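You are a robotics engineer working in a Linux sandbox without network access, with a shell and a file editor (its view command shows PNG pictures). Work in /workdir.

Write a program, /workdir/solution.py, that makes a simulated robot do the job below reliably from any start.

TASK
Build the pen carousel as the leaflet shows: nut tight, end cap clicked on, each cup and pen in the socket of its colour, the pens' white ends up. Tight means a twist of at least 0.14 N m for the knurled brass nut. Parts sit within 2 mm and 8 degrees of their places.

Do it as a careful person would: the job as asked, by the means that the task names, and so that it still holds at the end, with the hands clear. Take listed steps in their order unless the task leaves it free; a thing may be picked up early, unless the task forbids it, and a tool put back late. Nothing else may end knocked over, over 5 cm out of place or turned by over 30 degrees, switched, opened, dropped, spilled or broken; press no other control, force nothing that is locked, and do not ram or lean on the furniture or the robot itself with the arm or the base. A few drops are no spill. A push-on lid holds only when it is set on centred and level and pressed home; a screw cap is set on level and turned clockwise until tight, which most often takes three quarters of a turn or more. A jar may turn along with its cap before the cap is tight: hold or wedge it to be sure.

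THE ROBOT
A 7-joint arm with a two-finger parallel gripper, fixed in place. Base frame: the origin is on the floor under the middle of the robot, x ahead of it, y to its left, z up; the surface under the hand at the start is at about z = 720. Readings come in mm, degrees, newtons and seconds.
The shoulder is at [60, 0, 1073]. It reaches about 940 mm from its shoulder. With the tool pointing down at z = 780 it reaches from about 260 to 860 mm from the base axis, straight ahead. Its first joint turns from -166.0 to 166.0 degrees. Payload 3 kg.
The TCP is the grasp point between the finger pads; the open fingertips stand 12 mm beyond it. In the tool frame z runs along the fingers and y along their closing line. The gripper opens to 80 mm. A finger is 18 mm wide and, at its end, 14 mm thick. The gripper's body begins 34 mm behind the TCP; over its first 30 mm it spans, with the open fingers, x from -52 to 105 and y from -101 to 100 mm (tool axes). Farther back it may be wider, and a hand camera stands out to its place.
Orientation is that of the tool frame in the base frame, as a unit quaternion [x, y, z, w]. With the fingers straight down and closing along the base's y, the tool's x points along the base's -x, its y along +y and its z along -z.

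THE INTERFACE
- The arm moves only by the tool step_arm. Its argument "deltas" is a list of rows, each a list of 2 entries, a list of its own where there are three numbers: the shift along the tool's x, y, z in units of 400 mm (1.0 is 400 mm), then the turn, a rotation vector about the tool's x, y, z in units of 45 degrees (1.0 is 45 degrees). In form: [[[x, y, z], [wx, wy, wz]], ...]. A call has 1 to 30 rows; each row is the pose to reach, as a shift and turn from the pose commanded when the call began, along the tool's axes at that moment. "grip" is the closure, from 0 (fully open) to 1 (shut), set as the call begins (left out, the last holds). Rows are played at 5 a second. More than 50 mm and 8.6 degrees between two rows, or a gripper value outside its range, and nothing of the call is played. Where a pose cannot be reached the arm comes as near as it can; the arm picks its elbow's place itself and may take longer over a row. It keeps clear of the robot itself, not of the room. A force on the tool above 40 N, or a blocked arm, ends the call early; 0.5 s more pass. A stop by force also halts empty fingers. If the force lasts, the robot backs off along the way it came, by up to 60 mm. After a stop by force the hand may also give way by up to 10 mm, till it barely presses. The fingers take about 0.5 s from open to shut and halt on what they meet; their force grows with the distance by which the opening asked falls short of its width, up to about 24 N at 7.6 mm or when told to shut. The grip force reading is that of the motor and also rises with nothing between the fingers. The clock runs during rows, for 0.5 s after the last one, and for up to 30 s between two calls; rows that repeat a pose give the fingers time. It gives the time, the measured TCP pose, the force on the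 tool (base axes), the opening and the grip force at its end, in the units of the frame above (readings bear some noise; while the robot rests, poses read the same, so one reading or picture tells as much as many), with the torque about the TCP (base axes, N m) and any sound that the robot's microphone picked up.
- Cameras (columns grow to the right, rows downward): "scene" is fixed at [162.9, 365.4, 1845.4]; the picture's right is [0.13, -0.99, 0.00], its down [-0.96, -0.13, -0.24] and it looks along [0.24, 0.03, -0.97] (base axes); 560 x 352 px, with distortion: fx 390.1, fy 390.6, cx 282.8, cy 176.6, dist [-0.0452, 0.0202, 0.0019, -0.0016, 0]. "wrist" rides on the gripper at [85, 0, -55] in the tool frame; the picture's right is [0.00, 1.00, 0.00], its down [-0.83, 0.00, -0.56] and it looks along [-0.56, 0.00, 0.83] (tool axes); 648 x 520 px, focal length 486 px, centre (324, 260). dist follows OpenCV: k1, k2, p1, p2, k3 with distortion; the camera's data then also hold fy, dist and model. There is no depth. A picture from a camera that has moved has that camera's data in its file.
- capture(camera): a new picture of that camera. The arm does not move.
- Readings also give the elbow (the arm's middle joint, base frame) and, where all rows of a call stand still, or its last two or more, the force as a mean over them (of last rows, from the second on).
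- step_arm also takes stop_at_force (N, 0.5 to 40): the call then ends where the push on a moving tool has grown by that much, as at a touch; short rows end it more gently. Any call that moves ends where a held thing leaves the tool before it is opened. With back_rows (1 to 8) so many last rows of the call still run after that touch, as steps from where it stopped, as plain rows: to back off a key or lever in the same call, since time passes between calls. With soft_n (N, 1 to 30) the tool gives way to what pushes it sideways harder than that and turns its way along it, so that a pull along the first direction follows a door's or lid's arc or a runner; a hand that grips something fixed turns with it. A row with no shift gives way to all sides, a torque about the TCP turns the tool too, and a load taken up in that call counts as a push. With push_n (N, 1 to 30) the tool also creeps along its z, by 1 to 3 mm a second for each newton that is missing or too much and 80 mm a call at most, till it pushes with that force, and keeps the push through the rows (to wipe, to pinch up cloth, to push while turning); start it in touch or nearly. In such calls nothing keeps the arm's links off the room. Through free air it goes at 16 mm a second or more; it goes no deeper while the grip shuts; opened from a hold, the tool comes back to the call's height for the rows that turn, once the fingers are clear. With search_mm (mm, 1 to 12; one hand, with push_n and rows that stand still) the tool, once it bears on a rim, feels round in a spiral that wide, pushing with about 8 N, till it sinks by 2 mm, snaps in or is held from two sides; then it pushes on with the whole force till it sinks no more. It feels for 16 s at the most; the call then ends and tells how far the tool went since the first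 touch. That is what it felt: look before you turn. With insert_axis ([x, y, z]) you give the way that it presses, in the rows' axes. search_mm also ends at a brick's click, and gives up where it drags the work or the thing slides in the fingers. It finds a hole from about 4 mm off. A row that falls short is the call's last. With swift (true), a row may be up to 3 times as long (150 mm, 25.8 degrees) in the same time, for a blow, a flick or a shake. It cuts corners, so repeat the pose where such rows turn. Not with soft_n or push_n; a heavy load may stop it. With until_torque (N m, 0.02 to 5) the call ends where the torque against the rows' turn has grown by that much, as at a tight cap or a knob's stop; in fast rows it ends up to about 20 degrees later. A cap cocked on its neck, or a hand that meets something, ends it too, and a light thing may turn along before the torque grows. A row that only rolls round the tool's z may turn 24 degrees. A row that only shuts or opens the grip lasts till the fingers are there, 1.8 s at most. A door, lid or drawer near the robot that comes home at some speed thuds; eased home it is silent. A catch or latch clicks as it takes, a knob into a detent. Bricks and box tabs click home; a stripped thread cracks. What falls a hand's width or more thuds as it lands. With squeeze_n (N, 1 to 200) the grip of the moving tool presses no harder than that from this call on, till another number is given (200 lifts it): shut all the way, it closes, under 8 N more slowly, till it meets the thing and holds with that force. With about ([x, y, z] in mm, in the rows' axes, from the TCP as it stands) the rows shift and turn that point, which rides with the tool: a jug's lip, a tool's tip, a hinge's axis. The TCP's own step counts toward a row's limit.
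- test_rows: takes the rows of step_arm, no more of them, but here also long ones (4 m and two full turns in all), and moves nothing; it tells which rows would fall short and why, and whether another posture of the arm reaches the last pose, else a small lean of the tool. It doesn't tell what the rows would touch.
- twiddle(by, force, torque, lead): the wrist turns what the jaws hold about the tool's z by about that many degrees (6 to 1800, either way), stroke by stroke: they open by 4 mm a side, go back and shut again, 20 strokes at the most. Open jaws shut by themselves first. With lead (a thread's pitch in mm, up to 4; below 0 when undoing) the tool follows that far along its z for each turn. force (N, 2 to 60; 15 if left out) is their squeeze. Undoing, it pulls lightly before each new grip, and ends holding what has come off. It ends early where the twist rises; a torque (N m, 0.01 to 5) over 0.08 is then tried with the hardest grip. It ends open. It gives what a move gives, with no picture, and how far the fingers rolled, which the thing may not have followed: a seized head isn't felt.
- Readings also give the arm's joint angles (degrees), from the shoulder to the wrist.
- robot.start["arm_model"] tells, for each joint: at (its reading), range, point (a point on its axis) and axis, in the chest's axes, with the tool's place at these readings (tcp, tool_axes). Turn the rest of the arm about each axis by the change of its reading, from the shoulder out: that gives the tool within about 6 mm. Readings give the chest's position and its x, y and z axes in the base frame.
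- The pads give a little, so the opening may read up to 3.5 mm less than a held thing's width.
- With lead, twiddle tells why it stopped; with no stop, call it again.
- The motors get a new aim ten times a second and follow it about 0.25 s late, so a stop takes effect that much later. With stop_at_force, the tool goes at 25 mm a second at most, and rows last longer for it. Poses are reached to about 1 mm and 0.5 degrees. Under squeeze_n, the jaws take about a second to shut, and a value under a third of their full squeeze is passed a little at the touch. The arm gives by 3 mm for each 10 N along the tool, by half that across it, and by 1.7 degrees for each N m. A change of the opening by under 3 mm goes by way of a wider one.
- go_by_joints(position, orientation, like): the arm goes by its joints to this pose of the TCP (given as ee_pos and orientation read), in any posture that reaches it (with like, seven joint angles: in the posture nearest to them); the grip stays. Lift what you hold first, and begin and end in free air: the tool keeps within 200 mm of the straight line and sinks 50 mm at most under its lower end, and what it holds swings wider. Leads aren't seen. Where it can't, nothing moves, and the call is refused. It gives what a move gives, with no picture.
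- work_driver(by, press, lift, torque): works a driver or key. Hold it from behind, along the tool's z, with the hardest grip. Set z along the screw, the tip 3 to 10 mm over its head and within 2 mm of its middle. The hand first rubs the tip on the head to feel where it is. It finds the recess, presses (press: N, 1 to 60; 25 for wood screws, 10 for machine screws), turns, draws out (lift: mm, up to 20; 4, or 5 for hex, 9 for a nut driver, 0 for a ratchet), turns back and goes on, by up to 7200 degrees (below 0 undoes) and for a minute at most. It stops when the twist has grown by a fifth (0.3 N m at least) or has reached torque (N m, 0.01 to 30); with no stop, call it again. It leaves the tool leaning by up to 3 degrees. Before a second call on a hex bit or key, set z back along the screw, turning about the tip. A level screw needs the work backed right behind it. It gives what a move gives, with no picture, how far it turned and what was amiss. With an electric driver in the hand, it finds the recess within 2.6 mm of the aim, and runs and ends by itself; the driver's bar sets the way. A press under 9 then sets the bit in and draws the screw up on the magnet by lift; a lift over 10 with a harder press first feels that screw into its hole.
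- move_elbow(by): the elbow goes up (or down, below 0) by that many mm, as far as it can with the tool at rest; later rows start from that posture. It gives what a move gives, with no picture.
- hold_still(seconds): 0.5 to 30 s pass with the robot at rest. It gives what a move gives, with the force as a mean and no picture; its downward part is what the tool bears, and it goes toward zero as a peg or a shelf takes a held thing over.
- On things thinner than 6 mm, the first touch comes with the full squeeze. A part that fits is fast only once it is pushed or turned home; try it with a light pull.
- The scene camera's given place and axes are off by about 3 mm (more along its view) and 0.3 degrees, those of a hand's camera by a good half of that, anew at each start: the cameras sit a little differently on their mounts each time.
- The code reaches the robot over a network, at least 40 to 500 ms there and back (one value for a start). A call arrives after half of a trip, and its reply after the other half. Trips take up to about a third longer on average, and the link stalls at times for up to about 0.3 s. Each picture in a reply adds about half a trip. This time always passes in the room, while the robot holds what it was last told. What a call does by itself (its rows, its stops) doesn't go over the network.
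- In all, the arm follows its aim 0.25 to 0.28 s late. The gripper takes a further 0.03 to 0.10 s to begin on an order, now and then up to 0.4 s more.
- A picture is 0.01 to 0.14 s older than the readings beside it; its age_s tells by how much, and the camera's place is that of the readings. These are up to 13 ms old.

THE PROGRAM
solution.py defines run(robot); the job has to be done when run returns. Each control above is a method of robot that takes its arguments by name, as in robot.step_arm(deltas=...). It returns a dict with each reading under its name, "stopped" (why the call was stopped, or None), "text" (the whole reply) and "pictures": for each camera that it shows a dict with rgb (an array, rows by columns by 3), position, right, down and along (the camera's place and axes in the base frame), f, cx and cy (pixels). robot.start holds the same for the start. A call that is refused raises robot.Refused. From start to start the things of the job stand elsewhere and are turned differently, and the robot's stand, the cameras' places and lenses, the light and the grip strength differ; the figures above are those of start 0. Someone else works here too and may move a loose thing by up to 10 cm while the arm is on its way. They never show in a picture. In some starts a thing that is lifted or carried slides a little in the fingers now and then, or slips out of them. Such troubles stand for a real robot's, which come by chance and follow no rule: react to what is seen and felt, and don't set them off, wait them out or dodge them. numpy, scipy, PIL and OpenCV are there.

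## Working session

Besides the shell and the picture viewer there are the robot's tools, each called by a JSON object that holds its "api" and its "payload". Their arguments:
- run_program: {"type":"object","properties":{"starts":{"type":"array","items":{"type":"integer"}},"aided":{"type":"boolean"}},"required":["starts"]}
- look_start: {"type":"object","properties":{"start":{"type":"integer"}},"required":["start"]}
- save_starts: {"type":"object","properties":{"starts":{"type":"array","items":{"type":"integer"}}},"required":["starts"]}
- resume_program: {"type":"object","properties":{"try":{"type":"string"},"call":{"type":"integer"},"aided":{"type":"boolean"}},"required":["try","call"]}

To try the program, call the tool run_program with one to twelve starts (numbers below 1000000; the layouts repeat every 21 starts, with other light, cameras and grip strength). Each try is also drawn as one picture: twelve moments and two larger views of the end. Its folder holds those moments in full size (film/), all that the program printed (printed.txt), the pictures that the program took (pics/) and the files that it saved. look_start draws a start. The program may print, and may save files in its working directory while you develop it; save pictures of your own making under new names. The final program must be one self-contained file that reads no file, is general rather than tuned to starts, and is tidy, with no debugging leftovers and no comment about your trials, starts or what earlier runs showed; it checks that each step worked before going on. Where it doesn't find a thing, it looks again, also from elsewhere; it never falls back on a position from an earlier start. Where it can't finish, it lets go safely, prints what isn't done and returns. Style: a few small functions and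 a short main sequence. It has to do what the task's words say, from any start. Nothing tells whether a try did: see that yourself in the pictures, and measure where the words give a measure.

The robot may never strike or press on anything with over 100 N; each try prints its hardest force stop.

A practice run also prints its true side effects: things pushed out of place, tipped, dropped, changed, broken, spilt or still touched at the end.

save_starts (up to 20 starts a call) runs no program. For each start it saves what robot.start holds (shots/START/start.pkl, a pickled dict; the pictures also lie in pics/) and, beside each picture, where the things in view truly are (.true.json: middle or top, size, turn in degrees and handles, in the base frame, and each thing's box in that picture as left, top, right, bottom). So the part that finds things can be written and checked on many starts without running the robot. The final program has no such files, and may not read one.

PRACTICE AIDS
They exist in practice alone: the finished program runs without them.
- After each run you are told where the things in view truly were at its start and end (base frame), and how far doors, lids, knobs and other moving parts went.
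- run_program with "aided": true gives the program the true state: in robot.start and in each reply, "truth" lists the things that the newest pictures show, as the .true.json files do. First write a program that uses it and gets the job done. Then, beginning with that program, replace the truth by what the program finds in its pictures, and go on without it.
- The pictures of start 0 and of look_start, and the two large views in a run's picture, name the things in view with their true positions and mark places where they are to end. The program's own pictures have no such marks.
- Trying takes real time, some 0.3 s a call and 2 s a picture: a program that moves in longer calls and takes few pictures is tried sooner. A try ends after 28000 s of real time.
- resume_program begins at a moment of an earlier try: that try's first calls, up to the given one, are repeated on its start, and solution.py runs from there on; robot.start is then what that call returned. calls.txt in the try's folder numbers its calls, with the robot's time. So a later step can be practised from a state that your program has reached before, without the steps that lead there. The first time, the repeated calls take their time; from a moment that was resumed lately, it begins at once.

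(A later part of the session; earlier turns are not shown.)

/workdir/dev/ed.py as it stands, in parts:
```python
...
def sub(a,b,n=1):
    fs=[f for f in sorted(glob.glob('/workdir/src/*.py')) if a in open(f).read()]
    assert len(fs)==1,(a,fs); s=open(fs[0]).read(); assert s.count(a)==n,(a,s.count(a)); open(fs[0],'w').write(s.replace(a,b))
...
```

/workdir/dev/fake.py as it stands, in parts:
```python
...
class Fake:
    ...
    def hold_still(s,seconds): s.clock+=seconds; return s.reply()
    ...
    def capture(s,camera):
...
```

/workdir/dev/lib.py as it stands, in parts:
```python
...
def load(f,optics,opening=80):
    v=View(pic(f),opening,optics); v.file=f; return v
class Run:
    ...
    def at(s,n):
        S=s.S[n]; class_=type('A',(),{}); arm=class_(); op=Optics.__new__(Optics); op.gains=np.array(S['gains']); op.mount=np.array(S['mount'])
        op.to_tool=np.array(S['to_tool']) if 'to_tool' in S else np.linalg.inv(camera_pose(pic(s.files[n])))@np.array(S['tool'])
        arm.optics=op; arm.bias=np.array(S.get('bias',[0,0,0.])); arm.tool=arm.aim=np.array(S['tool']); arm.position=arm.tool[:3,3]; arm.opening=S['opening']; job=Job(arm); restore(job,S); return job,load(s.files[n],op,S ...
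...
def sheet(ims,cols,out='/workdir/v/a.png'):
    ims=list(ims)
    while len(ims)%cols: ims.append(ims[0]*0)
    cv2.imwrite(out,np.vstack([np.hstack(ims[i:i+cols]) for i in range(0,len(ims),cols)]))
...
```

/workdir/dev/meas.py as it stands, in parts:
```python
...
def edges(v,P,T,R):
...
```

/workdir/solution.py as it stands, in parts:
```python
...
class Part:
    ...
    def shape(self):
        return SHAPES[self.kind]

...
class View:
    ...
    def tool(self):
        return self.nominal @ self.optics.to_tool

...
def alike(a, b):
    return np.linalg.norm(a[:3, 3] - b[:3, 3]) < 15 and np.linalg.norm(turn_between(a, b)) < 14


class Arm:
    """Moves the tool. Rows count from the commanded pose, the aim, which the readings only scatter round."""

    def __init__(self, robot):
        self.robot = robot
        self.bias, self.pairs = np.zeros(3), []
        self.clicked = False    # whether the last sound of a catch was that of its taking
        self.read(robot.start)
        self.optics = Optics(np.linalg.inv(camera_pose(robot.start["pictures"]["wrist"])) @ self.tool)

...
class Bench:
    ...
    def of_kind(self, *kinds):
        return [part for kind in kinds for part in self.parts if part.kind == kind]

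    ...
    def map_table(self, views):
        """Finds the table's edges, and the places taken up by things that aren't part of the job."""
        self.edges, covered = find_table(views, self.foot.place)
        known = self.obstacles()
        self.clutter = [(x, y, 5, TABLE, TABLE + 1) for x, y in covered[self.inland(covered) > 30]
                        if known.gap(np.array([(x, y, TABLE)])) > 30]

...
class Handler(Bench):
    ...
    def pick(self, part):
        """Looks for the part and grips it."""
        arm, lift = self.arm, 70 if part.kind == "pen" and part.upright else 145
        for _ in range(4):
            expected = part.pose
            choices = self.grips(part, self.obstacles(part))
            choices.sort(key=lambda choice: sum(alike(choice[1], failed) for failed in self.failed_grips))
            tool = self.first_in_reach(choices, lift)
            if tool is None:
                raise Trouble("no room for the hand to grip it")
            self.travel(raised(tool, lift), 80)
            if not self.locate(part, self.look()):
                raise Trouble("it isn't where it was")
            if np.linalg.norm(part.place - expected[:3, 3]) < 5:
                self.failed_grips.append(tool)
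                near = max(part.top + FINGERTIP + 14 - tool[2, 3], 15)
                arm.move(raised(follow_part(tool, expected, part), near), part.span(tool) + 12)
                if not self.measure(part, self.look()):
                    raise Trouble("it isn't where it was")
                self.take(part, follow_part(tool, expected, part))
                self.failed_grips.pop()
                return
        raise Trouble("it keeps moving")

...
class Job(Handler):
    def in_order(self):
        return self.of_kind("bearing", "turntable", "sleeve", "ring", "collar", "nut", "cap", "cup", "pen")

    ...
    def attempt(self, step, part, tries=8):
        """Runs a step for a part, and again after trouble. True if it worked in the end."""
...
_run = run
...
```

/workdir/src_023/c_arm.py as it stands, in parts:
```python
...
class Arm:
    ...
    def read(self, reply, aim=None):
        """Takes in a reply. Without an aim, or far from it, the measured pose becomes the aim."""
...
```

```bash
cd /workdir && sed -n 120,295p src/b_vision.py
```

```text
    def sample(self, layer, pixels):
        values = cv2.remap(layer, pixels.astype(np.float32).reshape(-1, *pixels.shape[-2:]), None, cv2.INTER_LINEAR)
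        return values.reshape(pixels.shape[:-1] + layer.shape[2:])

    def silhouette(self, points):
        """The pixels that the convex hull of the points covers."""
        hull = cv2.convexHull(np.clip(self.project(points), -9999, 9999).astype(np.int32))
        return cv2.fillConvexPoly(np.zeros(self.raw.shape[:2], np.uint8), hull, 1) > 0

    def shows(self, points, columns=()):
        """Which points are in the picture and hidden neither by a finger nor by an upright cylinder."""
        in_picture = self.sample(self.clear, self.project(points)) > 0.9
        return in_picture & unobstructed(points, self.camera[:3, 3], columns)

    def everywhere(self, parts):
        """The sightings of parts of one kind anywhere in the picture."""
        new = [part for part in parts if part not in self.sighted]
        if new:
            eye, along = self.camera[:3, 3], self.camera[:3, 2]
            drop = eye[2] - TABLE
            self.sighted.update(sightings(self, new, eye - along * drop / along[2], 0.8 * drop))
        return self.sighted

    def ground(self, test):
        """The pixels whose rays meet the table's plane at points that pass a test."""
        rows, columns = self.raw.shape[:2]
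        pixels = np.mgrid[2:columns:4, 2:rows:4, 1:2].T[0]
        rays, eye = pixels @ np.linalg.inv(self.lens).T @ self.camera[:3, :3].T, self.camera[:3, 3]
        points = eye + rays * (TABLE - eye[2]) / np.minimum(rays[..., 2:], -1e-3)
        return test(points.reshape(-1, 3)).reshape(pixels.shape[:2]).repeat(4, 0).repeat(4, 1)[:rows, :columns]

    def flatten(self, layer, z, corner, size, cell=1.0):
        """A layer of the picture laid onto a level grid at height z."""
        plane = np.array([[cell, 0, corner[0]], [0, cell, corner[1]], [0, 0, z], [0, 0, 1]])
        warp = self.lens @ np.linalg.inv(self.camera)[:3] @ plane
        return cv2.warpPerspective(layer, warp, size, flags=cv2.INTER_LINEAR | cv2.WARP_INVERSE_MAP)


# ---------------------------------------------------------------- finding things

CELL = 1.5      # of the grids on which things are sought


def annulus(inner, outer):
    """An averaging kernel over an annulus, and the direction of each of its cells."""
    span = np.arange(-int(outer / CELL) - 1, int(outer / CELL) + 2)
    dx, dy = np.meshgrid(span, span)
    distance = np.hypot(dx, dy)
    weight = np.clip(outer / CELL + 0.5 - distance, 0, 1) * np.clip(distance - inner / CELL + 0.5, 0, 1)
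    return (weight / weight.sum()).astype(np.float32), np.arctan2(dy, dx).astype(np.float32)


def roundness(view, z, radius, corner, size):
    """For each cell of a grid, how clearly a circle at this height shows round it."""
    fine = view.flatten(view.image, z, corner - CELL / 4, (2 * size, 2 * size), CELL / 2)
    cos, sin = cv2.split(cv2.resize(grain(fine), (size, size), interpolation=cv2.INTER_AREA))
    weight, angle = annulus(radius - CELL / 2, radius + CELL / 2)
    return cv2.filter2D(cos, -1, weight * np.cos(2 * angle)) + cv2.filter2D(sin, -1, weight * np.sin(2 * angle))


def rims_showing(view, part, base, corner, size):
    """For each cell of a grid, how clearly the rims show of a part that stands there at this height."""
    return np.clip(np.mean([roundness(view, base + z, radius, corner, size) for z, radius in part.shape.rims], 0), 0, 1)


def marks_showing(view, part, base, corner, size, marks):
    """The same for its coloured marks."""
    layers = [view.flatten(view.tint(part.tint(tint)), base + z, corner, (size, size), CELL) for tint, z, _, _ in marks]
    shares = [cv2.filter2D(layer, -1, annulus(*mark[2:])[0]) for layer, mark in zip(layers, marks)]
    return np.clip(shares, 0, 1).prod(0) ** (1 / len(marks))


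def peaks(scores, corner, count):
    """The highest peaks of a grid: score, x, y."""
    found = []
    for _ in range(count):
        _, best, _, cell = cv2.minMaxLoc(scores)
        found.append((best, *(corner + CELL * np.array(cell))))
        cv2.circle(scores, cell, int(12 / CELL), 0, -1)
    return found


def sightings(view, parts, centre, reach):
    """For standing parts of one kind, the places within reach of the centre that look most like each."""
    shape, base = parts[0].shape, parts[0].rest
    half = int((reach + shape.radius + 12) / CELL)
    corner, size = np.asarray(centre[:2]) - half * CELL, 2 * half + 1
    rims = rims_showing(view, parts[0], base, corner, size)
    rims *= cv2.circle(np.zeros_like(rims), (half, half), int(reach / CELL), 1, -1)
    return {part: peaks(rims * marks_showing(view, part, base, corner, size, shape.marks), corner, 8) for part in parts}


def mosaic(views, tint, corner, size, cell):
    """The share of the views in which each cell of the table's plane has this tint."""
    hits = sum(view.flatten(view.tint(tint), TABLE + 1, corner, (size, size), cell) for view in views)
    looks = sum(view.flatten(view.clear, TABLE + 1, corner, (size, size), cell) for view in views)
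    return hits / np.maximum(looks, 0.5)


def find_table(views, centre):
    """The lines that bound the table top, each as its outward normal and its offset, and the places that aren't bare."""
    cell, size = 10.0, 201
    corner = centre[:2] - cell * (size // 2)
    wood = mosaic(views, "wood", corner, size, cell)
    labels = ndimage.label(ndimage.binary_opening(wood > 0.8, iterations=2))[0]
    top = labels == np.bincount(labels[labels > 0]).argmax()
    bare, covered = (corner + cell * np.argwhere(cells)[:, ::-1] for cells in (top, wood < 0.5))
    return ConvexHull(bare).equations - (0, 0, 15), covered


def find_leaflet(views, centre):
    """The pose of the leaflet's lower edge near the centre: x points away from its face, y along it."""
    cell, size = 3.0, 401
    corner = centre[:2] - cell * (size // 2)
    paper, wood = (mosaic(views, tint, corner, size, cell) for tint in ("pale", "wood"))
    length = int(LEAFLET_WIDTH / cell)
    best = (-1, None)
    for angle in angle_of(centre - SHOULDER) + np.arange(-75, 75, 1.5):
        spin = cv2.getRotationMatrix2D((size // 2, size // 2), angle, 1)
        p, w = (cv2.warpAffine(layer, spin, (size, size)) for layer in (paper, wood))
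        ends = cv2.blur(w, (8, 10))
        score = (np.roll(cv2.blur(p, (3, length)), -2, 1) * np.roll(cv2.blur(w, (5, length)), 4, 1)
                 * np.roll(1 - cv2.blur(w, (25, length)), -13, 1)
                 * (0.3 + np.roll(ends, (length // 2 + 8, -3), (0, 1)) + np.roll(ends, (-length // 2 - 8, -3), (0, 1))))
        _, value, _, at = cv2.minMaxLoc(score)
        if value > best[0]:
            best = (value, pose(centre, angle * Z) @ pose((*(cell * (np.array(at) - size // 2)), 0)))
    return best


# ---------------------------------------------------------------- measuring things

def circle(radius):
    """Points on a level circle, and its direction at each."""
    around = np.linspace(0, 2 * np.pi, int(16 + 1.2 * radius), endpoint=False)
    cos, sin = np.cos(around), np.sin(around)
    return radius * np.c_[cos, sin, 0 * cos], np.c_[-sin, cos, 0 * cos]


def outline(part, view):
    """Points on the part's edges as this view sees them, and the edges' directions, in the base frame."""
    shape, points, tangents = part.shape, [], []
    for x, y, z, radius in [(0, 0, z, radius) for z, radius in shape.rims] + shape.lines:
        ring, along = circle(radius)
        points.append(ring + (x, y, z))
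        tangents.append(along)
    eye = apply(np.linalg.inv(part.pose), view.camera[:3, 3])
    for x, y, radius, bottom, top in shape.bosses:
        ring, along = circle(radius)
        far = ring @ (eye - (x, y, 0)) < radius ** 2
        points.append(ring + (x, y, 0) + np.outer(np.where(far, top, bottom), Z))
        tangents.append(along)
    for radius, bottom, top in shape.walls:
        heights = np.linspace(bottom, top, int(5 + (top - bottom) / 4))
        spread = np.degrees(np.arccos(min(radius / np.hypot(*eye[:2]), 1)))
        for side in (-spread, spread):
            points.append(radius * heading(angle_of(eye) + side) + np.outer(heights, Z))
            tangents.append(np.tile(Z, (len(heights), 1)))
    for z, apothem in shape.hexes:
        for angle in range(0, 360, 60):
            along = heading(angle + 90)
            points.append(apothem * (heading(angle) + np.outer(np.linspace(-0.4, 0.4, 5), along)) + z * Z)
            tangents.append(np.tile(along, (5, 1)))
    return apply(part.pose, np.vstack(points)), np.vstack(tangents) @ part.pose[:3, :3].T


def visible_outline(parts, view, others):
    """The same for several parts, without what they, the others or the fingers hide."""
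    points, tangents = [], []
    for part in parts:
        p, t = outline(part, view)
        blockers = columns_of(other for other in parts if other is not part)
        blockers += [(x, y, r + 1.5, low - 1, high + 1) for x, y, r, low, high in columns_of(others)]
        seen = view.shows(p, blockers) & faces(part, p, view)
        if part.kind == "pen" and part.upright:
```

```bash
cd /workdir && sed -n 66,88p src/d_bench.py; cat dev/lib.py | head -60; cat dev/lg.sh; cat dev/r6.py; ls runs 2>/dev/null | tail -12; ls
```

```text
        if over[2, 3] > tool[2, 3] + 0.5:
            arm.move(tool)

    def sweep(self, radius, pitch, azimuths):
        """Pictures from high over the table, on an arc round the robot."""
        if abs(azimuths[0] - azimuth(self.arm.position)) > abs(azimuths[-1] - azimuth(self.arm.position)):
            azimuths = azimuths[::-1]
        self.arm.rise_to(1100)
        views = []
        for angle in azimuths:
            tool = tool_pose(SHOULDER + radius * heading(angle) + 70 * Z, angle, 34 - pitch)
            over_table = self.inland(SHOULDER + np.outer((450, 600, 750), heading(angle))).any()
            if over_table and self.arm.reaches(path(self.arm.aim, tool)):
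                self.arm.move(tool, None if self.held else 80)
                self.arm.lift_elbow()
                views.append(self.look())
        return views

    def look_round(self, place, top):
        """Close pictures of a place from four sides, with the hand kept over a height."""
        angle, views, obstacles = azimuth(place), [], self.obstacles()
        spot = SHOULDER + heading(angle) * np.clip(np.hypot(*(place - SHOULDER)[:2]), 330, 740)
        for roll, height in ((-90, 112), (0, 47), (90, 112), (180, 47)):
import json,glob,os,sys
exec(''.join(open(f).read() for f in sorted(glob.glob('/workdir/src/[a-y]_*.py'))))
CAMT=np.eye(4); CAMT[:3,3]=[85,0,-55]; _a=np.radians(34.2); CAMT[:3,:3]=np.array([[0,1,0],[-np.cos(_a),0,-np.sin(_a)],[-np.sin(_a),0,np.cos(_a)]]).T
import pickle
np.set_printoptions(suppress=True,linewidth=200)
def pic(f):
    c=json.load(open(f[:-4]+'.json')); c['rgb']=cv2.imread(f)[...,::-1]; return c
def load(f,optics,opening=80):
    v=View(pic(f),opening,optics); v.file=f; return v
class Run:
    def __init__(s,name):
        s.d=d=glob.glob('/workdir/runs/'+name)[0]; s.calls,s.S=pickle.load(open(d+'/calls.pkl','rb')); fs=sorted(glob.glob(d+'/pics/*wrist.png'),key=lambda f:int(os.path.basename(f).split('_')[0]))
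        s.files=dict(zip([i for i,c in enumerate(s.calls,1) if c[0]=='capture'],fs[1:])); s.first=fs[0]
        s.T0=min(s.S.items())[1]
    def at(s,n):
        S=s.S[n]; class_=type('A',(),{}); arm=class_(); op=Optics.__new__(Optics); op.gains=np.array(S['gains']); op.mount=np.array(S['mount'])
        op.to_tool=np.array(S['to_tool']) if 'to_tool' in S else np.linalg.inv(camera_pose(pic(s.files[n])))@np.array(S['tool'])
        arm.optics=op; arm.bias=np.array(S.get('bias',[0,0,0.])); arm.tool=arm.aim=np.array(S['tool']); arm.position=arm.tool[:3,3]; arm.opening=S['opening']; job=Job(arm); restore(job,S); return job,load(s.files[n],op,S['opening'])
def restore(job,S):
    for p in job.parts:
        m,p.fitted=S['parts'][p.name]; p.pose=None if m is None else np.array(m)
        if p.name==S['held']: job.held=p
    job.holes=np.array([list(h[:2])+[728.] for h in S.get('holes',[])]); job.solids={k:tuple(np.array(x) for x in v) for k,v in S['solids'].items()}; job.in_tool=None if S['in_tool'] is None else np.array(S['in_tool'])
def overlay(view,parts,others=(),k=2,size=None):
    P,T=visible_outline(parts,view,others); uv=view.project(P); c=(uv.min(0)+uv.max(0))/2 if len(uv) else np.array([324,260]); size=size or 480
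    if len(uv): k=min(size/(np.ptp(uv,axis=0).max()+30),6)
    M=np.array([[k,0,size/2-k*c[0]],[0,k,size/2-k*c[1]]]); im=cv2.warpAffine(np.ascontiguousarray(view.raw[...,::-1]),M,(size,size),flags=cv2.INTER_CUBIC)
    for q in uv: cv2.circle(im,tuple(np.round((k*(q-c)+size/2)*16).astype(int)),14,(0,255,0),-1,cv2.LINE_AA,4)
    return im
def sheet(ims,cols,out='/workdir/v/a.png'):
    ims=list(ims)
    while len(ims)%cols: ims.append(ims[0]*0)
    cv2.imwrite(out,np.vstack([np.hstack(ims[i:i+cols]) for i in range(0,len(ims),cols)]))
def truth(s):
    out={}
    for f in glob.glob(f'/workdir/shots/{s%21}/pics/*.true.json'):
        for o in json.load(open(f))['things']:
            w=o['name'].split(); out[(w[0]+' ' if w[-1] in('cup','pen') else '')+w[-1]]=o
    return out
#!/bin/bash
# lg.sh run from to width
grep -v '^ *[0-9]* *\(\. \|test None\|PIC\)' /workdir/runs/$1/log.txt | awk -v a=$2 -v b=$3 '$1>=a && $1<=b' | sed 's/  */ /g; s/\[ /[/g' | cut -c1-${4:-170} | uniq | head -${5:-70}
def dropper(job, plan):
    arm, insert, move = job.arm, job.insert, job.arm.move
    def dropping_insert():
        if job.held.name not in plan: return insert()
        share = plan.pop(job.held.name)
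        def dropping_move(tool, opening=None):
            level = np.hypot(*(tool[:2, 3] - arm.aim[:2, 3])) > 5
            if not level and share >= 0: return move(tool, opening)
            poses = path(arm.aim, tool); k = int(round(abs(share) * (len(poses) - 1)))
            SPY.say(f"DROP {job.held.name} {share:.2f} at {poses[k][:3, 3].round(0)}")
            if k: arm.follow(poses[:k + 1])
            rest = poses[k + 1:k + 4] or [arm.aim]
            arm.move = move
            arm.follow(rest + [rest[-1]] * 2, job.held.shape.width + 3); arm.grip(0)
            raise Trouble("it slipped out of the fingers (dev)")
        arm.move = dropping_move
        try: return insert()
        finally: arm.move = move
    job.insert = dropping_insert

def dev_run(robot):
    rng = np.random.default_rng(int(np.asarray(robot.start["pictures"]["wrist"]["rgb"]).sum()) % 100000)
    init = Job.__init__
    def new_init(job, arm):
        init(job, arm)
        names = [p.name for p in job.in_order()]; w = np.array([WEIGHT[p.kind] for p in job.in_order()], float)
        plan = {str(n): (-rng.uniform(0.5, 1) if rng.random() < 0.4 else rng.random()) for n in rng.choice(names, COUNT, False, w / w.sum())}
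        dropper(job, plan)
    Job.__init__ = new_init
    _run(robot)
WEIGHT = dict(bearing=3, turntable=3, sleeve=3, ring=3, collar=1, nut=1, cap=1, cup=1.5, pen=0.3); COUNT = 5
023_start30
023_start38
023_start57
023_start60
024_start0
024_start1
024_start10
024_start15
024_start19
024_start3
024_start5
024_start7
dev
pics
runs
shots
solution.py
src
src_016
src_018
src_019
src_022
src_023
start0
v
```

```bash
cd /workdir && grep -n "DROP\|red cup" runs/024_start7/log.txt | cut -c1-170 | head -70; cat runs/024_start7/printed.txt; ls runs/024_start7 runs/024_start7/pics | head -20
```

```text
87:  67   DROP bearing 0.88 at [407. 394. 888.]
200: 135   DROP turntable -0.98 at [251. 557. 952.]
318: 208   DROP sleeve 0.38 at [393. 291. 909.]
742: 410 > fit  red cup[469.5 189.  720. ]0.0/0.0 t=776
743: 410  > pick  red cup[469.5 189.  720. ]0.0/0.0 t=776
749: 414    < measure red cup[469.6 189.4 720. ]0.0/0.0 = True  [0.81]
750: 414   < locate red cup[469.6 189.4 720. ]0.0/0.0 = True  
753: 416   < measure red cup[469.6 189.7 720. ]0.0/0.0 = True  [0.77]
758: 420   < take red cup[469.6 189.7 720. ]0.0/0.0 = None  
759: 420  < pick red cup[469.6 189.7 720. ]0.0/0.0 = None  
765: 422   DROP red cup 0.29 at [414. 268. 912.]
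771: 425 > recover  red cup[469.6 189.7 720. ]0.0/0.0 t=797
773: 426  > search  red cup[358.3 349.2 873.3]59.2/0.3 t=798
787: 439    < identify  = [red cup]  [0.92, 0.89, 0.88, 0.87, 0.76, 0.71, 0.69, 0.78, 0.74, 0.76]
788: 439   < revise_moved red cup[358.3 349.2 873.3]59.2/0.3 = False  
789: 439   > examine  red cup[562.  507.1 865.6]49.0/119.0 t=809
804: 453   < examine red cup[562.  507.1 865.6]49.0/119.0 = False middle [550.  493.2 855.4] axis [-0.57 -0.66 -0.48] TRUE [753.0, -53.0, 742.0] yaw -34.0 tilt 90 [0.21, 
829: 477    < identify  = [red cup]  [0.88, 0.92, 0.87, 0.88, 0.87, 0.73, 0.63, 0.67, 0.74, 0.77, 0.72]
830: 477   < revise_moved red cup[358.3 349.2 873.3]59.2/0.3 = False  
831: 477   > examine  red cup[657.3 504.8 756.9]44.7/111.6 t=862
846: 491   < examine red cup[657.3 504.8 756.9]44.7/111.6 = False middle [643.4 491.  749.2] axis [-0.66 -0.65 -0.37] TRUE [753.0, -53.0, 742.0] yaw -34.0 tilt 90 [0.21, 
847: 491   > examine  red cup[582.2 580.8 752.3]44.6/120.2 t=902
867: 510   < examine red cup[582.2 580.8 752.3]44.6/120.2 = False middle [569.2 568.  741.7] axis [-0.62 -0.61 -0.5 ] TRUE [753.0, -53.0, 742.0] yaw -34.0 tilt 90 [0.22]
891: 533    < identify  = [red cup]  [0.88, 0.92, 0.87, 0.87, 0.86, 0.74, 0.67, 0.68, 0.74, 0.77, 0.72]
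892: 533   < revise_moved red cup[358.3 349.2 873.3]59.2/0.3 = False  
893: 533   > examine  red cup[737.2 -42.4 728.7]-37.2/35.8 t=956
909: 548   < examine red cup[741.7 -70.7 742. ]56.4/90.0 = True middle [753.4 -53.2 742. ] axis [0.55 0.83 0.  ] TRUE [753.0, -53.0, 742.0] yaw -34.0 tilt 90 [0.02, 0.47,
910: 548  < search red cup[741.7 -70.7 742. ]56.4/90.0 = [,,] middle [753.4 -53.2 742. ] axis [0.55 0.83 0.  ] TRUE [753.0, -53.0, 742.0] yaw -34.0 tilt 90 
917: 551 < recover red cup[741.7 -70.7 742. ]56.4/90.0 = None  
918: 551 > fit  red cup[741.7 -70.7 742. ]56.4/90.0 t=1015
919: 551  > pick  red cup[741.7 -70.7 742. ]56.4/90.0 t=1015
926: 556    < measure red cup[741.4 -71.1 742. ]56.0/90.0 = True  [0.7, 0.7]
927: 556   < locate red cup[741.4 -71.1 742. ]56.0/90.0 = True  
930: 558   < measure red cup[741.4 -71.4 742. ]56.0/90.0 = True  [0.65, 0.65]
936: 560 > recover  red cup[741.4 -71.4 742. ]56.0/90.0 t=1028
937: 560  > search  red cup[741.4 -71.4 742. ]56.0/90.0 t=1028
948: 570    < identify  = [red cup]  [0.86, 0.78, 0.64, 0.63, 0.78, 0.7]
949: 570   < revise_moved red cup[741.4 -71.4 742. ]56.0/90.0 = False  
950: 570   > examine  red cup[743.  -71.5 742. ]56.7/90.0 t=1039
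966: 585   < examine red cup[741.9 -70.6 742. ]56.3/90.0 = True middle [753.6 -53.2 742. ] axis [0.55 0.83 0.  ] TRUE [753.0, -53.0, 742.0] yaw -34.0 tilt 90 [0.61, 0.47,
967: 585  < search red cup[741.9 -70.6 742. ]56.3/90.0 = [,,] middle [753.6 -53.2 742. ] axis [0.55 0.83 0.  ] TRUE [753.0, -53.0, 742.0] yaw -34.0 tilt 90 
974: 588 < recover red cup[741.9 -70.6 742. ]56.3/90.0 = None  
975: 588 > fit  red cup[741.9 -70.6 742. ]56.3/90.0 t=1077
976: 588  > pick  red cup[741.9 -70.6 742. ]56.3/90.0 t=1077
983: 593    < measure red cup[741.2 -71.2 742. ]56.0/90.0 = True  [0.69, 0.69]
984: 593   < locate red cup[741.2 -71.2 742. ]56.0/90.0 = True  
987: 595   < measure red cup[741.8 -70.7 742. ]56.2/90.0 = True  [0.67, 0.7]
993: 597 > recover  red cup[741.8 -70.7 742. ]56.2/90.0 t=1091
994: 597  > search  red cup[741.8 -70.7 742. ]56.2/90.0 t=1091
1005: 607    < identify  = [red cup]  [0.88, 0.77, 0.67, 0.66, 0.79, 0.71]
1006: 607   < revise_moved red cup[741.8 -70.7 742. ]56.2/90.0 = False  
1007: 607   > examine  red cup[741.6 -71.9 742. ]55.2/90.0 t=1101
1023: 622   < examine red cup[741.9 -70.7 742. ]56.3/90.0 = True middle [753.5 -53.2 742. ] axis [0.55 0.83 0.  ] TRUE [753.0, -53.0, 742.0] yaw -34.0 tilt 90 [0.65, 0.49
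1024: 622  < search red cup[741.9 -70.7 742. ]56.3/90.0 = [,,] middle [753.5 -53.2 742. ] axis [0.55 0.83 0.  ] TRUE [753.0, -53.0, 742.0] yaw -34.0 tilt 90 
1031: 625 < recover red cup[741.9 -70.7 742. ]56.3/90.0 = None  
1032: 625 > fit  red cup[741.9 -70.7 742. ]56.3/90.0 t=1142
1033: 625  > pick  red cup[741.9 -70.7 742. ]56.3/90.0 t=1142
1040: 630    < measure red cup[741.7 -71.5 742. ]56.1/90.0 = True  [0.7, 0.7]
1041: 630   < locate red cup[741.7 -71.5 742. ]56.1/90.0 = True  
1044: 632   < measure red cup[741.3 -71.5 742. ]56.4/90.0 = True  [0.62, 0.68]
1050: 634 > recover  red cup[741.3 -71.5 742. ]56.4/90.0 t=1155
1051: 634  > search  red cup[741.3 -71.5 742. ]56.4/90.0 t=1155
1062: 644    < identify  = [red cup]  [0.88, 0.76, 0.67, 0.65, 0.76, 0.7]
1063: 644   < revise_moved red cup[741.3 -71.5 742. ]56.4/90.0 = False  
1064: 644   > examine  red cup[742.2 -71.7 742. ]56.0/90.0 t=1166
1080: 659   < examine red cup[741.9 -70.8 742. ]56.3/90.0 = True middle [753.5 -53.3 742. ] axis [0.56 0.83 0.  ] TRUE [753.0, -53.0, 742.0] yaw -34.0 tilt 90 [0.64, 0.52
1081: 659  < search red cup[741.9 -70.8 742. ]56.3/90.0 = [,,] middle [753.5 -53.3 742. ] axis [0.56 0.83 0.  ] TRUE [753.0, -53.0, 742.0] yaw -34.0 tilt 90 
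1088: 662 < recover red cup[741.9 -70.8 742. ]56.3/90.0 = None  
1089: 662 > fit  red cup[741.9 -70.8 742. ]56.3/90.0 t=1205
1090: 662  > pick  red cup[741.9 -70.8 742. ]56.3/90.0 t=1205
bearing: it slipped out of the fingers (dev)
turntable: it slipped out of the fingers (dev)
sleeve: it slipped out of the fingers (dev)
red cup: it slipped out of the fingers (dev)
red cup: something is in the fingers' way
red cup: something is in the fingers' way
red cup: something is in the fingers' way
red cup: something is in the fingers' way
red cup: something is in the fingers' way
red cup: something is in the fingers' way
red cup: something is in the fingers' way
yellow cup: it slipped out of the fingers (dev)
red cup: something is in the fingers' way
red cup: something is in the fingers' way
red cup: something is in the fingers' way
red cup: something is in the fingers' way
red cup: something is in the fingers' way
red cup: something is in the fingers' way
red cup: something is in the fingers' way
red cup: something is in the fingers' way
Not fitted: red cup
calls 1362 clock 2325.6 cpu 345
runs/024_start7:
calls.pkl
calls.txt
film
film.png
log.txt
pics
printed.txt
solution.py

runs/024_start7/pics:
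000_scene.json
000_scene.png
000_wrist.json
000_wrist.png
005_wrist.json
005_wrist.png
008_wrist.json
008_wrist.png
011_wrist.json
```

```bash
cd /workdir && cat > dev/t40.py <<'E'
exec(open('/workdir/dev/lib.py').read())
r=Run('024_start7')
ns=[n for n in sorted(r.S) if 533<n<=558]
print(ns)
ims=[]
for n in ns[:6]:
    j,v=r.at(n); ims.append(np.ascontiguousarray(v.raw[...,::-1]))
sheet(ims,3)
E
OMP_NUM_THREADS=1 python dev/t40.py
```

```text
[537, 540, 544, 548, 551, 556, 558]
```

View /workdir/v/a.png

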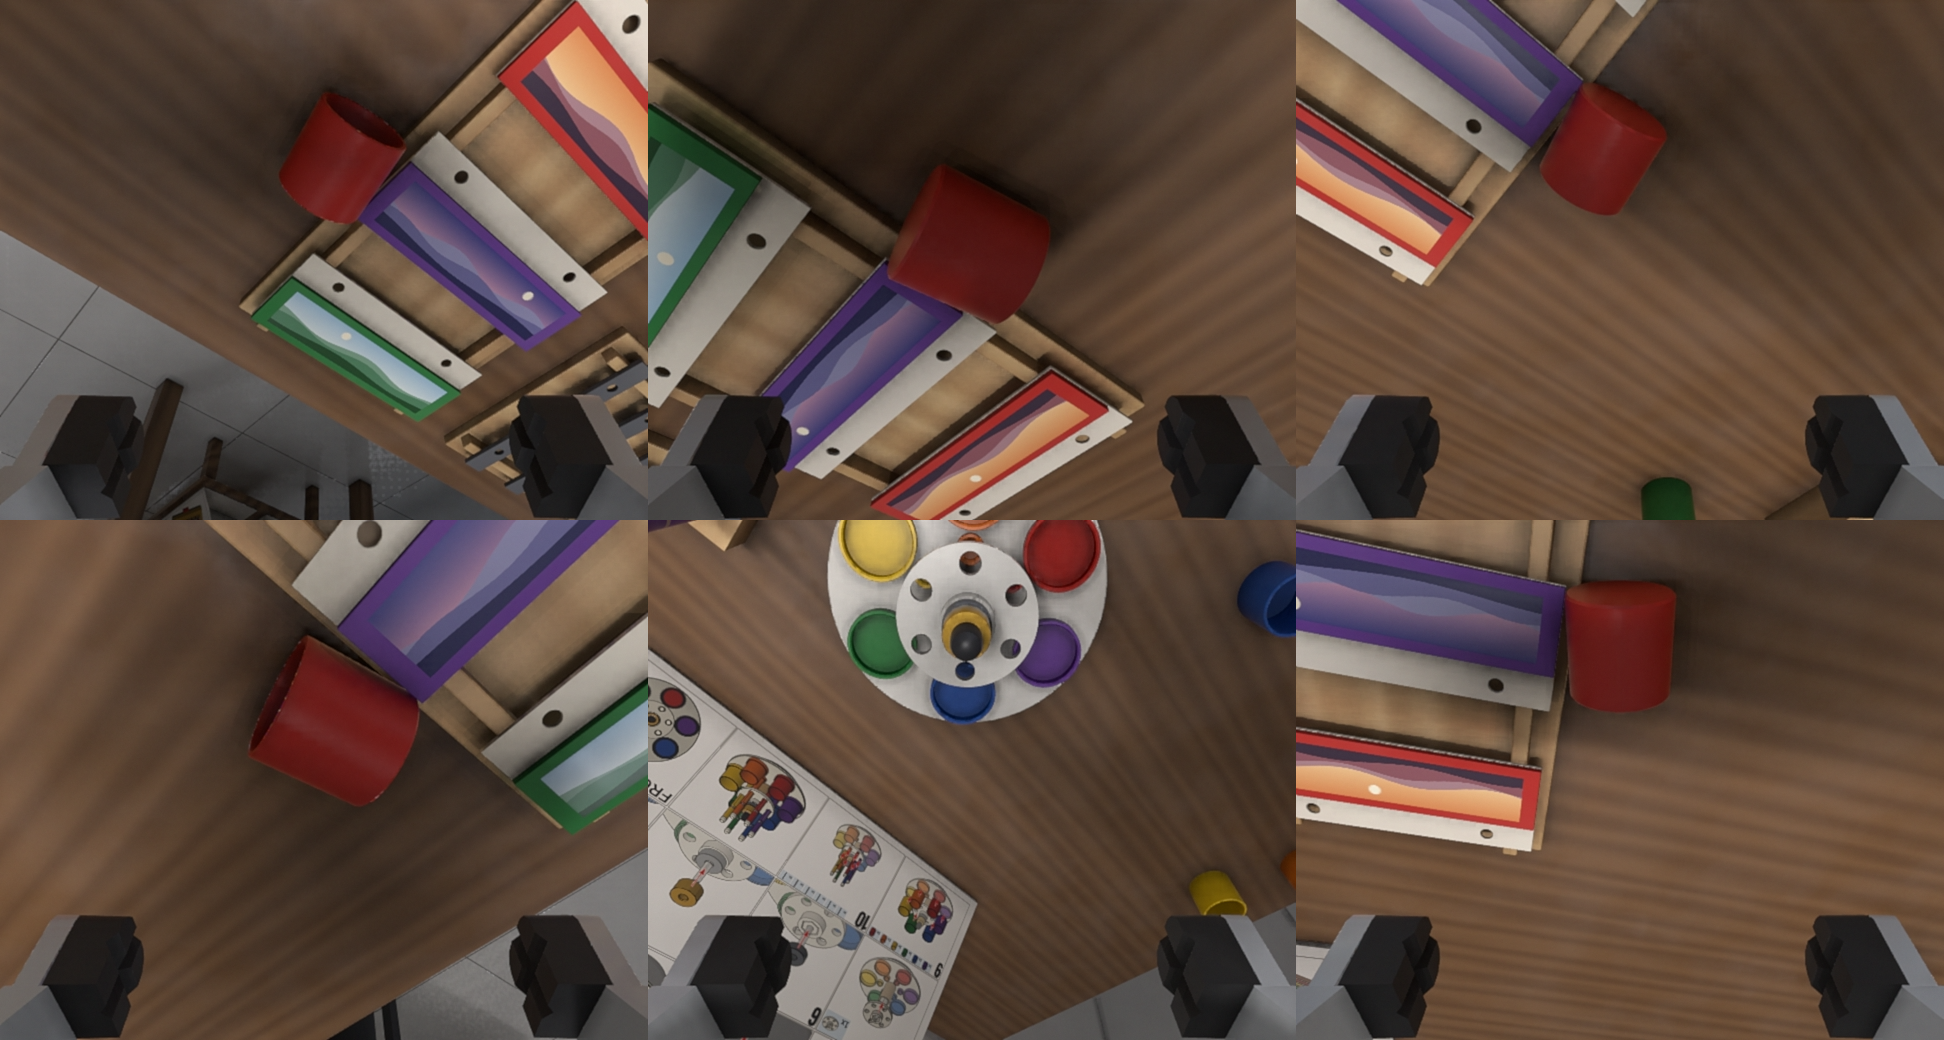

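```bash
cd /workdir && ls dev; cat dev/ed.py; for f in dev/r[1-5].py dev/res*.py dev/mk*; do [ -f $f ] && echo "== $f" && head -c 900 $f; done 2>/dev/null | head -90; sed -n 549,556p runs/024_start7/calls.txt | cut -c1-150
```

```text
base0.py
col.py
e1.py
e2.py
e20.py
e21.py
e22.py
e23.py
e24.py
e25.py
e26.py
e27.py
e3.py
e4.py
e5.py
e6.py
e7.py
e8.py
e9.py
ed.py
ex.py
fake.py
geo.py
geo2.py
geo3.py
hand.py
last.sh
lg.sh
lib.py
m1.py
m2.py
meas.py
mo.py
mo2.py
mont.py
mounts.pkl
ortho.py
r1.py
r2.py
r3.py
r4.py
r5.py
r6.py
s1.py
t1.py
t10.py
t11.py
t12.py
t13.py
t14.py
t15.py
t16.py
t17.py
t18.py
t19.py
t2.py
t20.py
t21.py
t22.py
t23.py
t24.py
t25.py
t26.py
t27.py
t3.py
t30.py
t31.py
t32.py
t33.py
t34.py
t35.py
t36.py
t4.py
t40.py
t5.py
t6.py
t7.py
t8.py
t9.py
tf.py
tf2.py
import glob
def sub(a,b,n=1):
    fs=[f for f in sorted(glob.glob('/workdir/src/*.py')) if a in open(f).read()]
    assert len(fs)==1,(a,fs); s=open(fs[0]).read(); assert s.count(a)==n,(a,s.count(a)); open(fs[0],'w').write(s.replace(a,b))
def between(f,a,b,new):
    f='/workdir/src/'+f; s=open(f).read(); assert s.count(a)==1,(a,s.count(a)); i=s.index(a); j=s.index(b,i) if b else len(s); open(f,'w').write(s[:i]+new+s[j:])
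== dev/r1.py
def dev_run(robot):
    job = Job(Arm(robot)); arm = job.arm
    job.survey()
    for part in job.in_order():
        try:
            if part.kind == 'cap':
                job.pick(part); turn = job.best_turn(job.goal(part), 40)
                job.travel(job.tool_for(raised(job.goal(part), 37), turn)); job.line_up(turn, 10); seated = job.line_up(turn, 4)
                for f in (3, 4, 5, 6, 6):
                    arm.feel(raised(seated, -12), 0.6, f); arm.step([arm.STILL] * 2); job.look()
                    if 'click' in str([c[2].get('text') for c in SPY.calls[-4:]]): break
                job.withdraw(part); job.check(part)
            else: job.fit(part)
        except Trouble as e:
            print(part.name, e)
            if part.kind not in ('cup', 'pen', 'cap', 'nut'): return
            if job.held: job.let_go()
            arm.move(raised(arm.tool, 1000 - arm.position[2]== dev/r2.py
def dev_run(robot):
    arm = Arm(robot); cmd = [arm.tool]
    def go(poses, **kw):
        t = arm.tool; arm.tool = cmd[0]; rows = arm.rows(poses); cmd[0] = poses[-1]; arm.step(rows, **kw)
    def hold(n):
        for _ in range(n): arm.read(robot.hold_still(seconds=.5))
    A = tool_pose((400, 450, 1050), 70); B = raised(A, -150)
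    go(path(cmd[0], A)); hold(5); arm.look()
    go(path(A, B)); hold(5); arm.look()
    go([raised(B, 150 * (1 - np.cos(t)) / 2) for t in np.linspace(0, np.pi, 8)[1:]]); hold(4)
    go([raised(A, -150 * (1 - np.cos(t)) / 2) for t in np.linspace(0, np.pi, 8)[1:]]); hold(4)
    for ax in (X, Y, Z):
        for k in range(10): go([pose(ax * .25) @ cmd[0]]); hold(2)
    for ax in (X, Z):
        for k in range(7): go([cmd[0] @ pose(turn=ax * .15)]); hold(2)
    for k in range(3):
        c = cmd[0]; go([raised(c, -.8 * i) for i in range(1, 13)], stop_at_force=7);== dev/r3.py

def dev_run(robot):
    arm = Arm(robot)
    print([ (np.round(j['range']).tolist()) for j in robot.start['arm_model']['joints']] if isinstance(robot.start['arm_model'], dict) and 'joints' in robot.start['arm_model'] else robot.start['arm_model'])
    out = open('reach.txt', 'w')
    for az in (5, 70):
        arm.move(tool_pose((*(SHOULDER + 450 * heading(az))[:2], 920), az))
        r = arm.read(robot.move_elbow(by=150), arm.aim); print(r['joint angles'], r['elbow'], r['text'][-150:])
        for rad in (225, 245, 275, 305):
            for roll, tilt in ((0, 0), (0, 10), (0, 20), (0, 30), (90, 0), (180, 0), (180, -15), (180, -30), (45, 20)):
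                t = tool_pose((*(SHOULDER + rad * heading(az))[:2], 734), az + roll, tilt); up = raised(t, 150)
                res = []
                for poses in (path(arm.aim, up), path(arm.aim, t)):
                    picked = poses[::-1][== dev/r4.py

def dropper(job, plan):
    arm, insert, move = job.arm, job.insert, job.arm.move
    def dropping_insert():
        if job.held.name not in plan: return insert()
        share, tilt = plan.pop(job.held.name); z0 = arm.aim[2, 3]
        def dropping_move(tool, opening=None):
            if np.hypot(*(tool[:2, 3] - arm.aim[:2, 3])) < 5: return move(tool, opening)
            poses = path(arm.aim, tool); k = int(round(share * (len(poses) - 1)))
            SPY.say(f"DROP {job.held.name} {share} {tilt}")
            if k: arm.follow(poses[:k + 1])
            if tilt:
                a = arm.aim; ob = job.obstacles()
                opts = [tool_pose(a[:3, 3] + h * Z, azimuth(a[:3, 3]) + roll, sg * tilt) for h in (0, 40, 80) for roll in (0, 90, 180, -90) for sg in (1, -1)]
                for t in opts:
                    if all(ob.clearance(q, 50) > 15 for q in path(a, t)) and 250 < stre== dev/r5.py

def dev_run(robot):
    job = Job(Arm(robot)); job.survey(); arm = job.arm; rng = np.random.default_rng(int(job.foot.place[0]))
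    for pen in job.of_kind('pen')[:2]:
        try:
            job.pick(pen)
            for k in range(2):
                spots = next(q for q in ([s for s in job.free_spots() if job.has_room(Part('pen', pose=pose((*s, TABLE))), room)] for room in (80, 65, 50, 30)) if q)
                s = spots[rng.integers(len(spots))]
                job.travel(tool_pose((*s, TABLE + 150), azimuth(np.r_[s, 0]) + rng.uniform(-60, 150), 20)); SPY.say('DROP'); job.let_go()
                job.search(pen)
                print(pen.name, job.attempt(lambda p: job.pick_upright(p), pen, 3), 'slant', lean_of(-job.in_tool[:3, 2]).round(1), 'call', SPY.n)
                if not job.held: break
                arm.rise_to(TABLE + 200); job.measure_held(job.look())
            if jo549 1011.2 s step_arm
550 1015.0 s step_arm
551 1015.1 s capture
552 1015.5 s test_rows
553 1019.3 s step_arm
554 1020.2 s move_elbow
555 1022.0 s step_arm
556 1022.0 s capture
```

```bash
cd /workdir && cp -r src src_024 && cat > dev/e40.py <<'E'
exec(open('/workdir/dev/ed.py').read())
sub('''class Arm:
    """Moves the tool.''','''def likeness(a, b):
    """2 for much the same grip, 1 for one that only puts the fingertips at about the same places, else 0."""
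    return int(alike(a, b)) + int(np.linalg.norm(a[:3, 3] - b[:3, 3]) < 40 and abs(a[:3, 1] @ b[:3, 1]) > 0.9)


class Arm:
    """Moves the tool.''')
sub('sum(alike(choice[1], failed) for failed in self.failed_grips)','sum(likeness(choice[1], failed) for failed in self.failed_grips)')
E
python dev/e40.py
cat > dev/mkres.py <<'E'
# mkres.py RUN N : solution.py that goes on from capture N of that run
exec(open('/workdir/dev/lib.py').read())
r=Run(sys.argv[1]); n=int(sys.argv[2]); S=dict(r.S[n]); S.pop('truth')
end=next(int(l.split()[0]) for l in open(r.d+'/log.txt') if '> make_room' in l)
first=min(k for k in r.S if k>end); j,_=r.at(first)
views=[load(r.files[k],j.arm.optics) for k in sorted(r.files) if k<end][:-4]
j.map_table(views)
code=f'''
S={S!r}
EDGES={j.edges.round(3).tolist()!r}
CLUTTER={[tuple(float(x) for x in c) for c in j.clutter]!r}
def dev_run(robot):
    start = dict(robot.r.hold_still(seconds=0.5)); start['pictures'] = robot.r.capture(camera='wrist')['pictures']; robot.start = start
    def survey(job):
        for p in job.parts:
            m, p.fitted = S['parts'][p.name]; p.pose = None if m is None else np.array(m)
            if p.name == S['held']: job.held = p; job.span = p.shape.width
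        job.holes = np.array(S['holes']); job.solids = {{k: tuple(np.array(x) for x in v) for k, v in S['solids'].items()}}
        job.in_tool = None if S['in_tool'] is None else np.array(S['in_tool']); job.edges = np.array(EDGES); job.clutter = CLUTTER
        o = job.arm.optics; o.gains, o.mount, o.to_tool = (np.array(S[k]) for k in ('gains', 'mount', 'to_tool'))
        job.arm.bias = np.array(S['bias']); job.arm.read(start); job.arm.clicked = job.of_kind('cap')[0].fitted
    Job.survey = survey; Job.make_room = lambda job: None
    order = Job.in_order
    def build(job):
        for part in [p for p in job.in_order() if not p.fitted][:{int(sys.argv[3])}]:
            if not job.attempt(job.fit, part): part.fitted = False
    Job.build = build; Job.inspect = lambda job: None
    _run(robot)
'''
open('/workdir/solution.py','w').write(''.join(open(f).read() for f in sorted(glob.glob('/workdir/src/*_*.py')))+code)
print(len(j.clutter))
E
OMP_NUM_THREADS=1 python dev/mkres.py 024_start7 551 1
```

```text
375
```

{"api": "resume_program", "payload": {"try": "024_start7", "call": 551, "aided": true}}

```text
start 7: the program ran to its end; ended at 1173 s after 104 calls; force stops 0; side effects: none; picture: runs/025_start7/film.png
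truly, at the start (base frame, mm): carousel foot middle [413.0, 392.0, 784.0], turned -27.0 degrees; sealed bearing middle [21.0, 546.0, 725.0], turned -1.0 degrees; carousel turntable middle [250.0, 558.0, 754.0], turned -36.0 degrees; wooden sleeve middle [367.0, 164.0, 743.0], turned 119.0 degrees; pen ring middle [268.0, 307.0, 728.0], turned -151.0 degrees; nylon collar middle [457.0, 111.0, 724.0], turned -160.0 degrees; red clip cup middle [469.0, 190.0, 741.0], turned 24.0 degrees; red felt pen middle [582.0, 273.0, 795.0], turned -39.0 degrees; orange clip cup middle [37.0, 656.0, 741.0], turned 141.0 degrees; orange felt pen middle [513.0, 264.0, 795.0], turned -39.0 degrees; yellow clip cup middle [126.0, 695.0, 741.0], turned -144.0 degrees; yellow felt pen middle [550.0, 234.0, 795.0], turned -39.0 degrees; green clip cup middle [728.0, 265.0, 741.0], turned 110.0 degrees; green felt pen middle [613.0, 312.0, 795.0], turned -39.0 degrees; blue clip cup middle [185.0, 382.0, 741.0], turned 40.0 degrees; blue felt pen middle [545.0, 303.0, 795.0], turned -39.0 degrees
truly, at the end (base frame, mm): carousel turntable middle [413.0, 392.0, 778.0], turned -61.0 degrees; wooden sleeve middle [413.0, 392.0, 773.0], turned 52.0 degrees; pen ring middle [413.0, 393.0, 804.0], turned 179.0 degrees; nylon collar middle [413.0, 392.0, 816.0], turned -130.0 degrees; red clip cup middle [352.0, 358.0, 771.0], turned 65.0 degrees; orange clip cup middle [37.0, 656.0, 741.0], turned 141.0 degrees; orange felt pen middle [513.0, 264.0, 795.0], turned -39.0 degrees; yellow clip cup middle [126.0, 695.0, 741.0], turned -144.0 degrees; blue clip cup middle [185.0, 382.0, 741.0], turned 40.0 degrees; blue felt pen middle [545.0, 303.0, 795.0], turned -39.0 degrees; purple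 clip cup middle [58.0, 464.0, 741.0], turned -172.0 degrees; purple felt pen middle [576.0, 342.0, 795.0], turned -39.0 degrees; knurled brass nut middle [413.0, 392.0, 829.0], turned -9.0 degrees; black end cap middle [413.0, 392.0, 847.0], turned -150.0 degrees; pen block middle [563.0, 288.0, 738.0], turned -39.0 degrees; carousel leaflet middle [602.0, 651.0, 853.0], turned -45.0 degrees
red cup: something is in the fingers' way
red cup: it isn't between the fingers
Not fitted: orange cup, yellow cup, green cup, blue cup, purple cup, red pen, orange pen, yellow pen, green pen, blue pen, purple pen
calls 102 clock 1173.1 cpu 15
```

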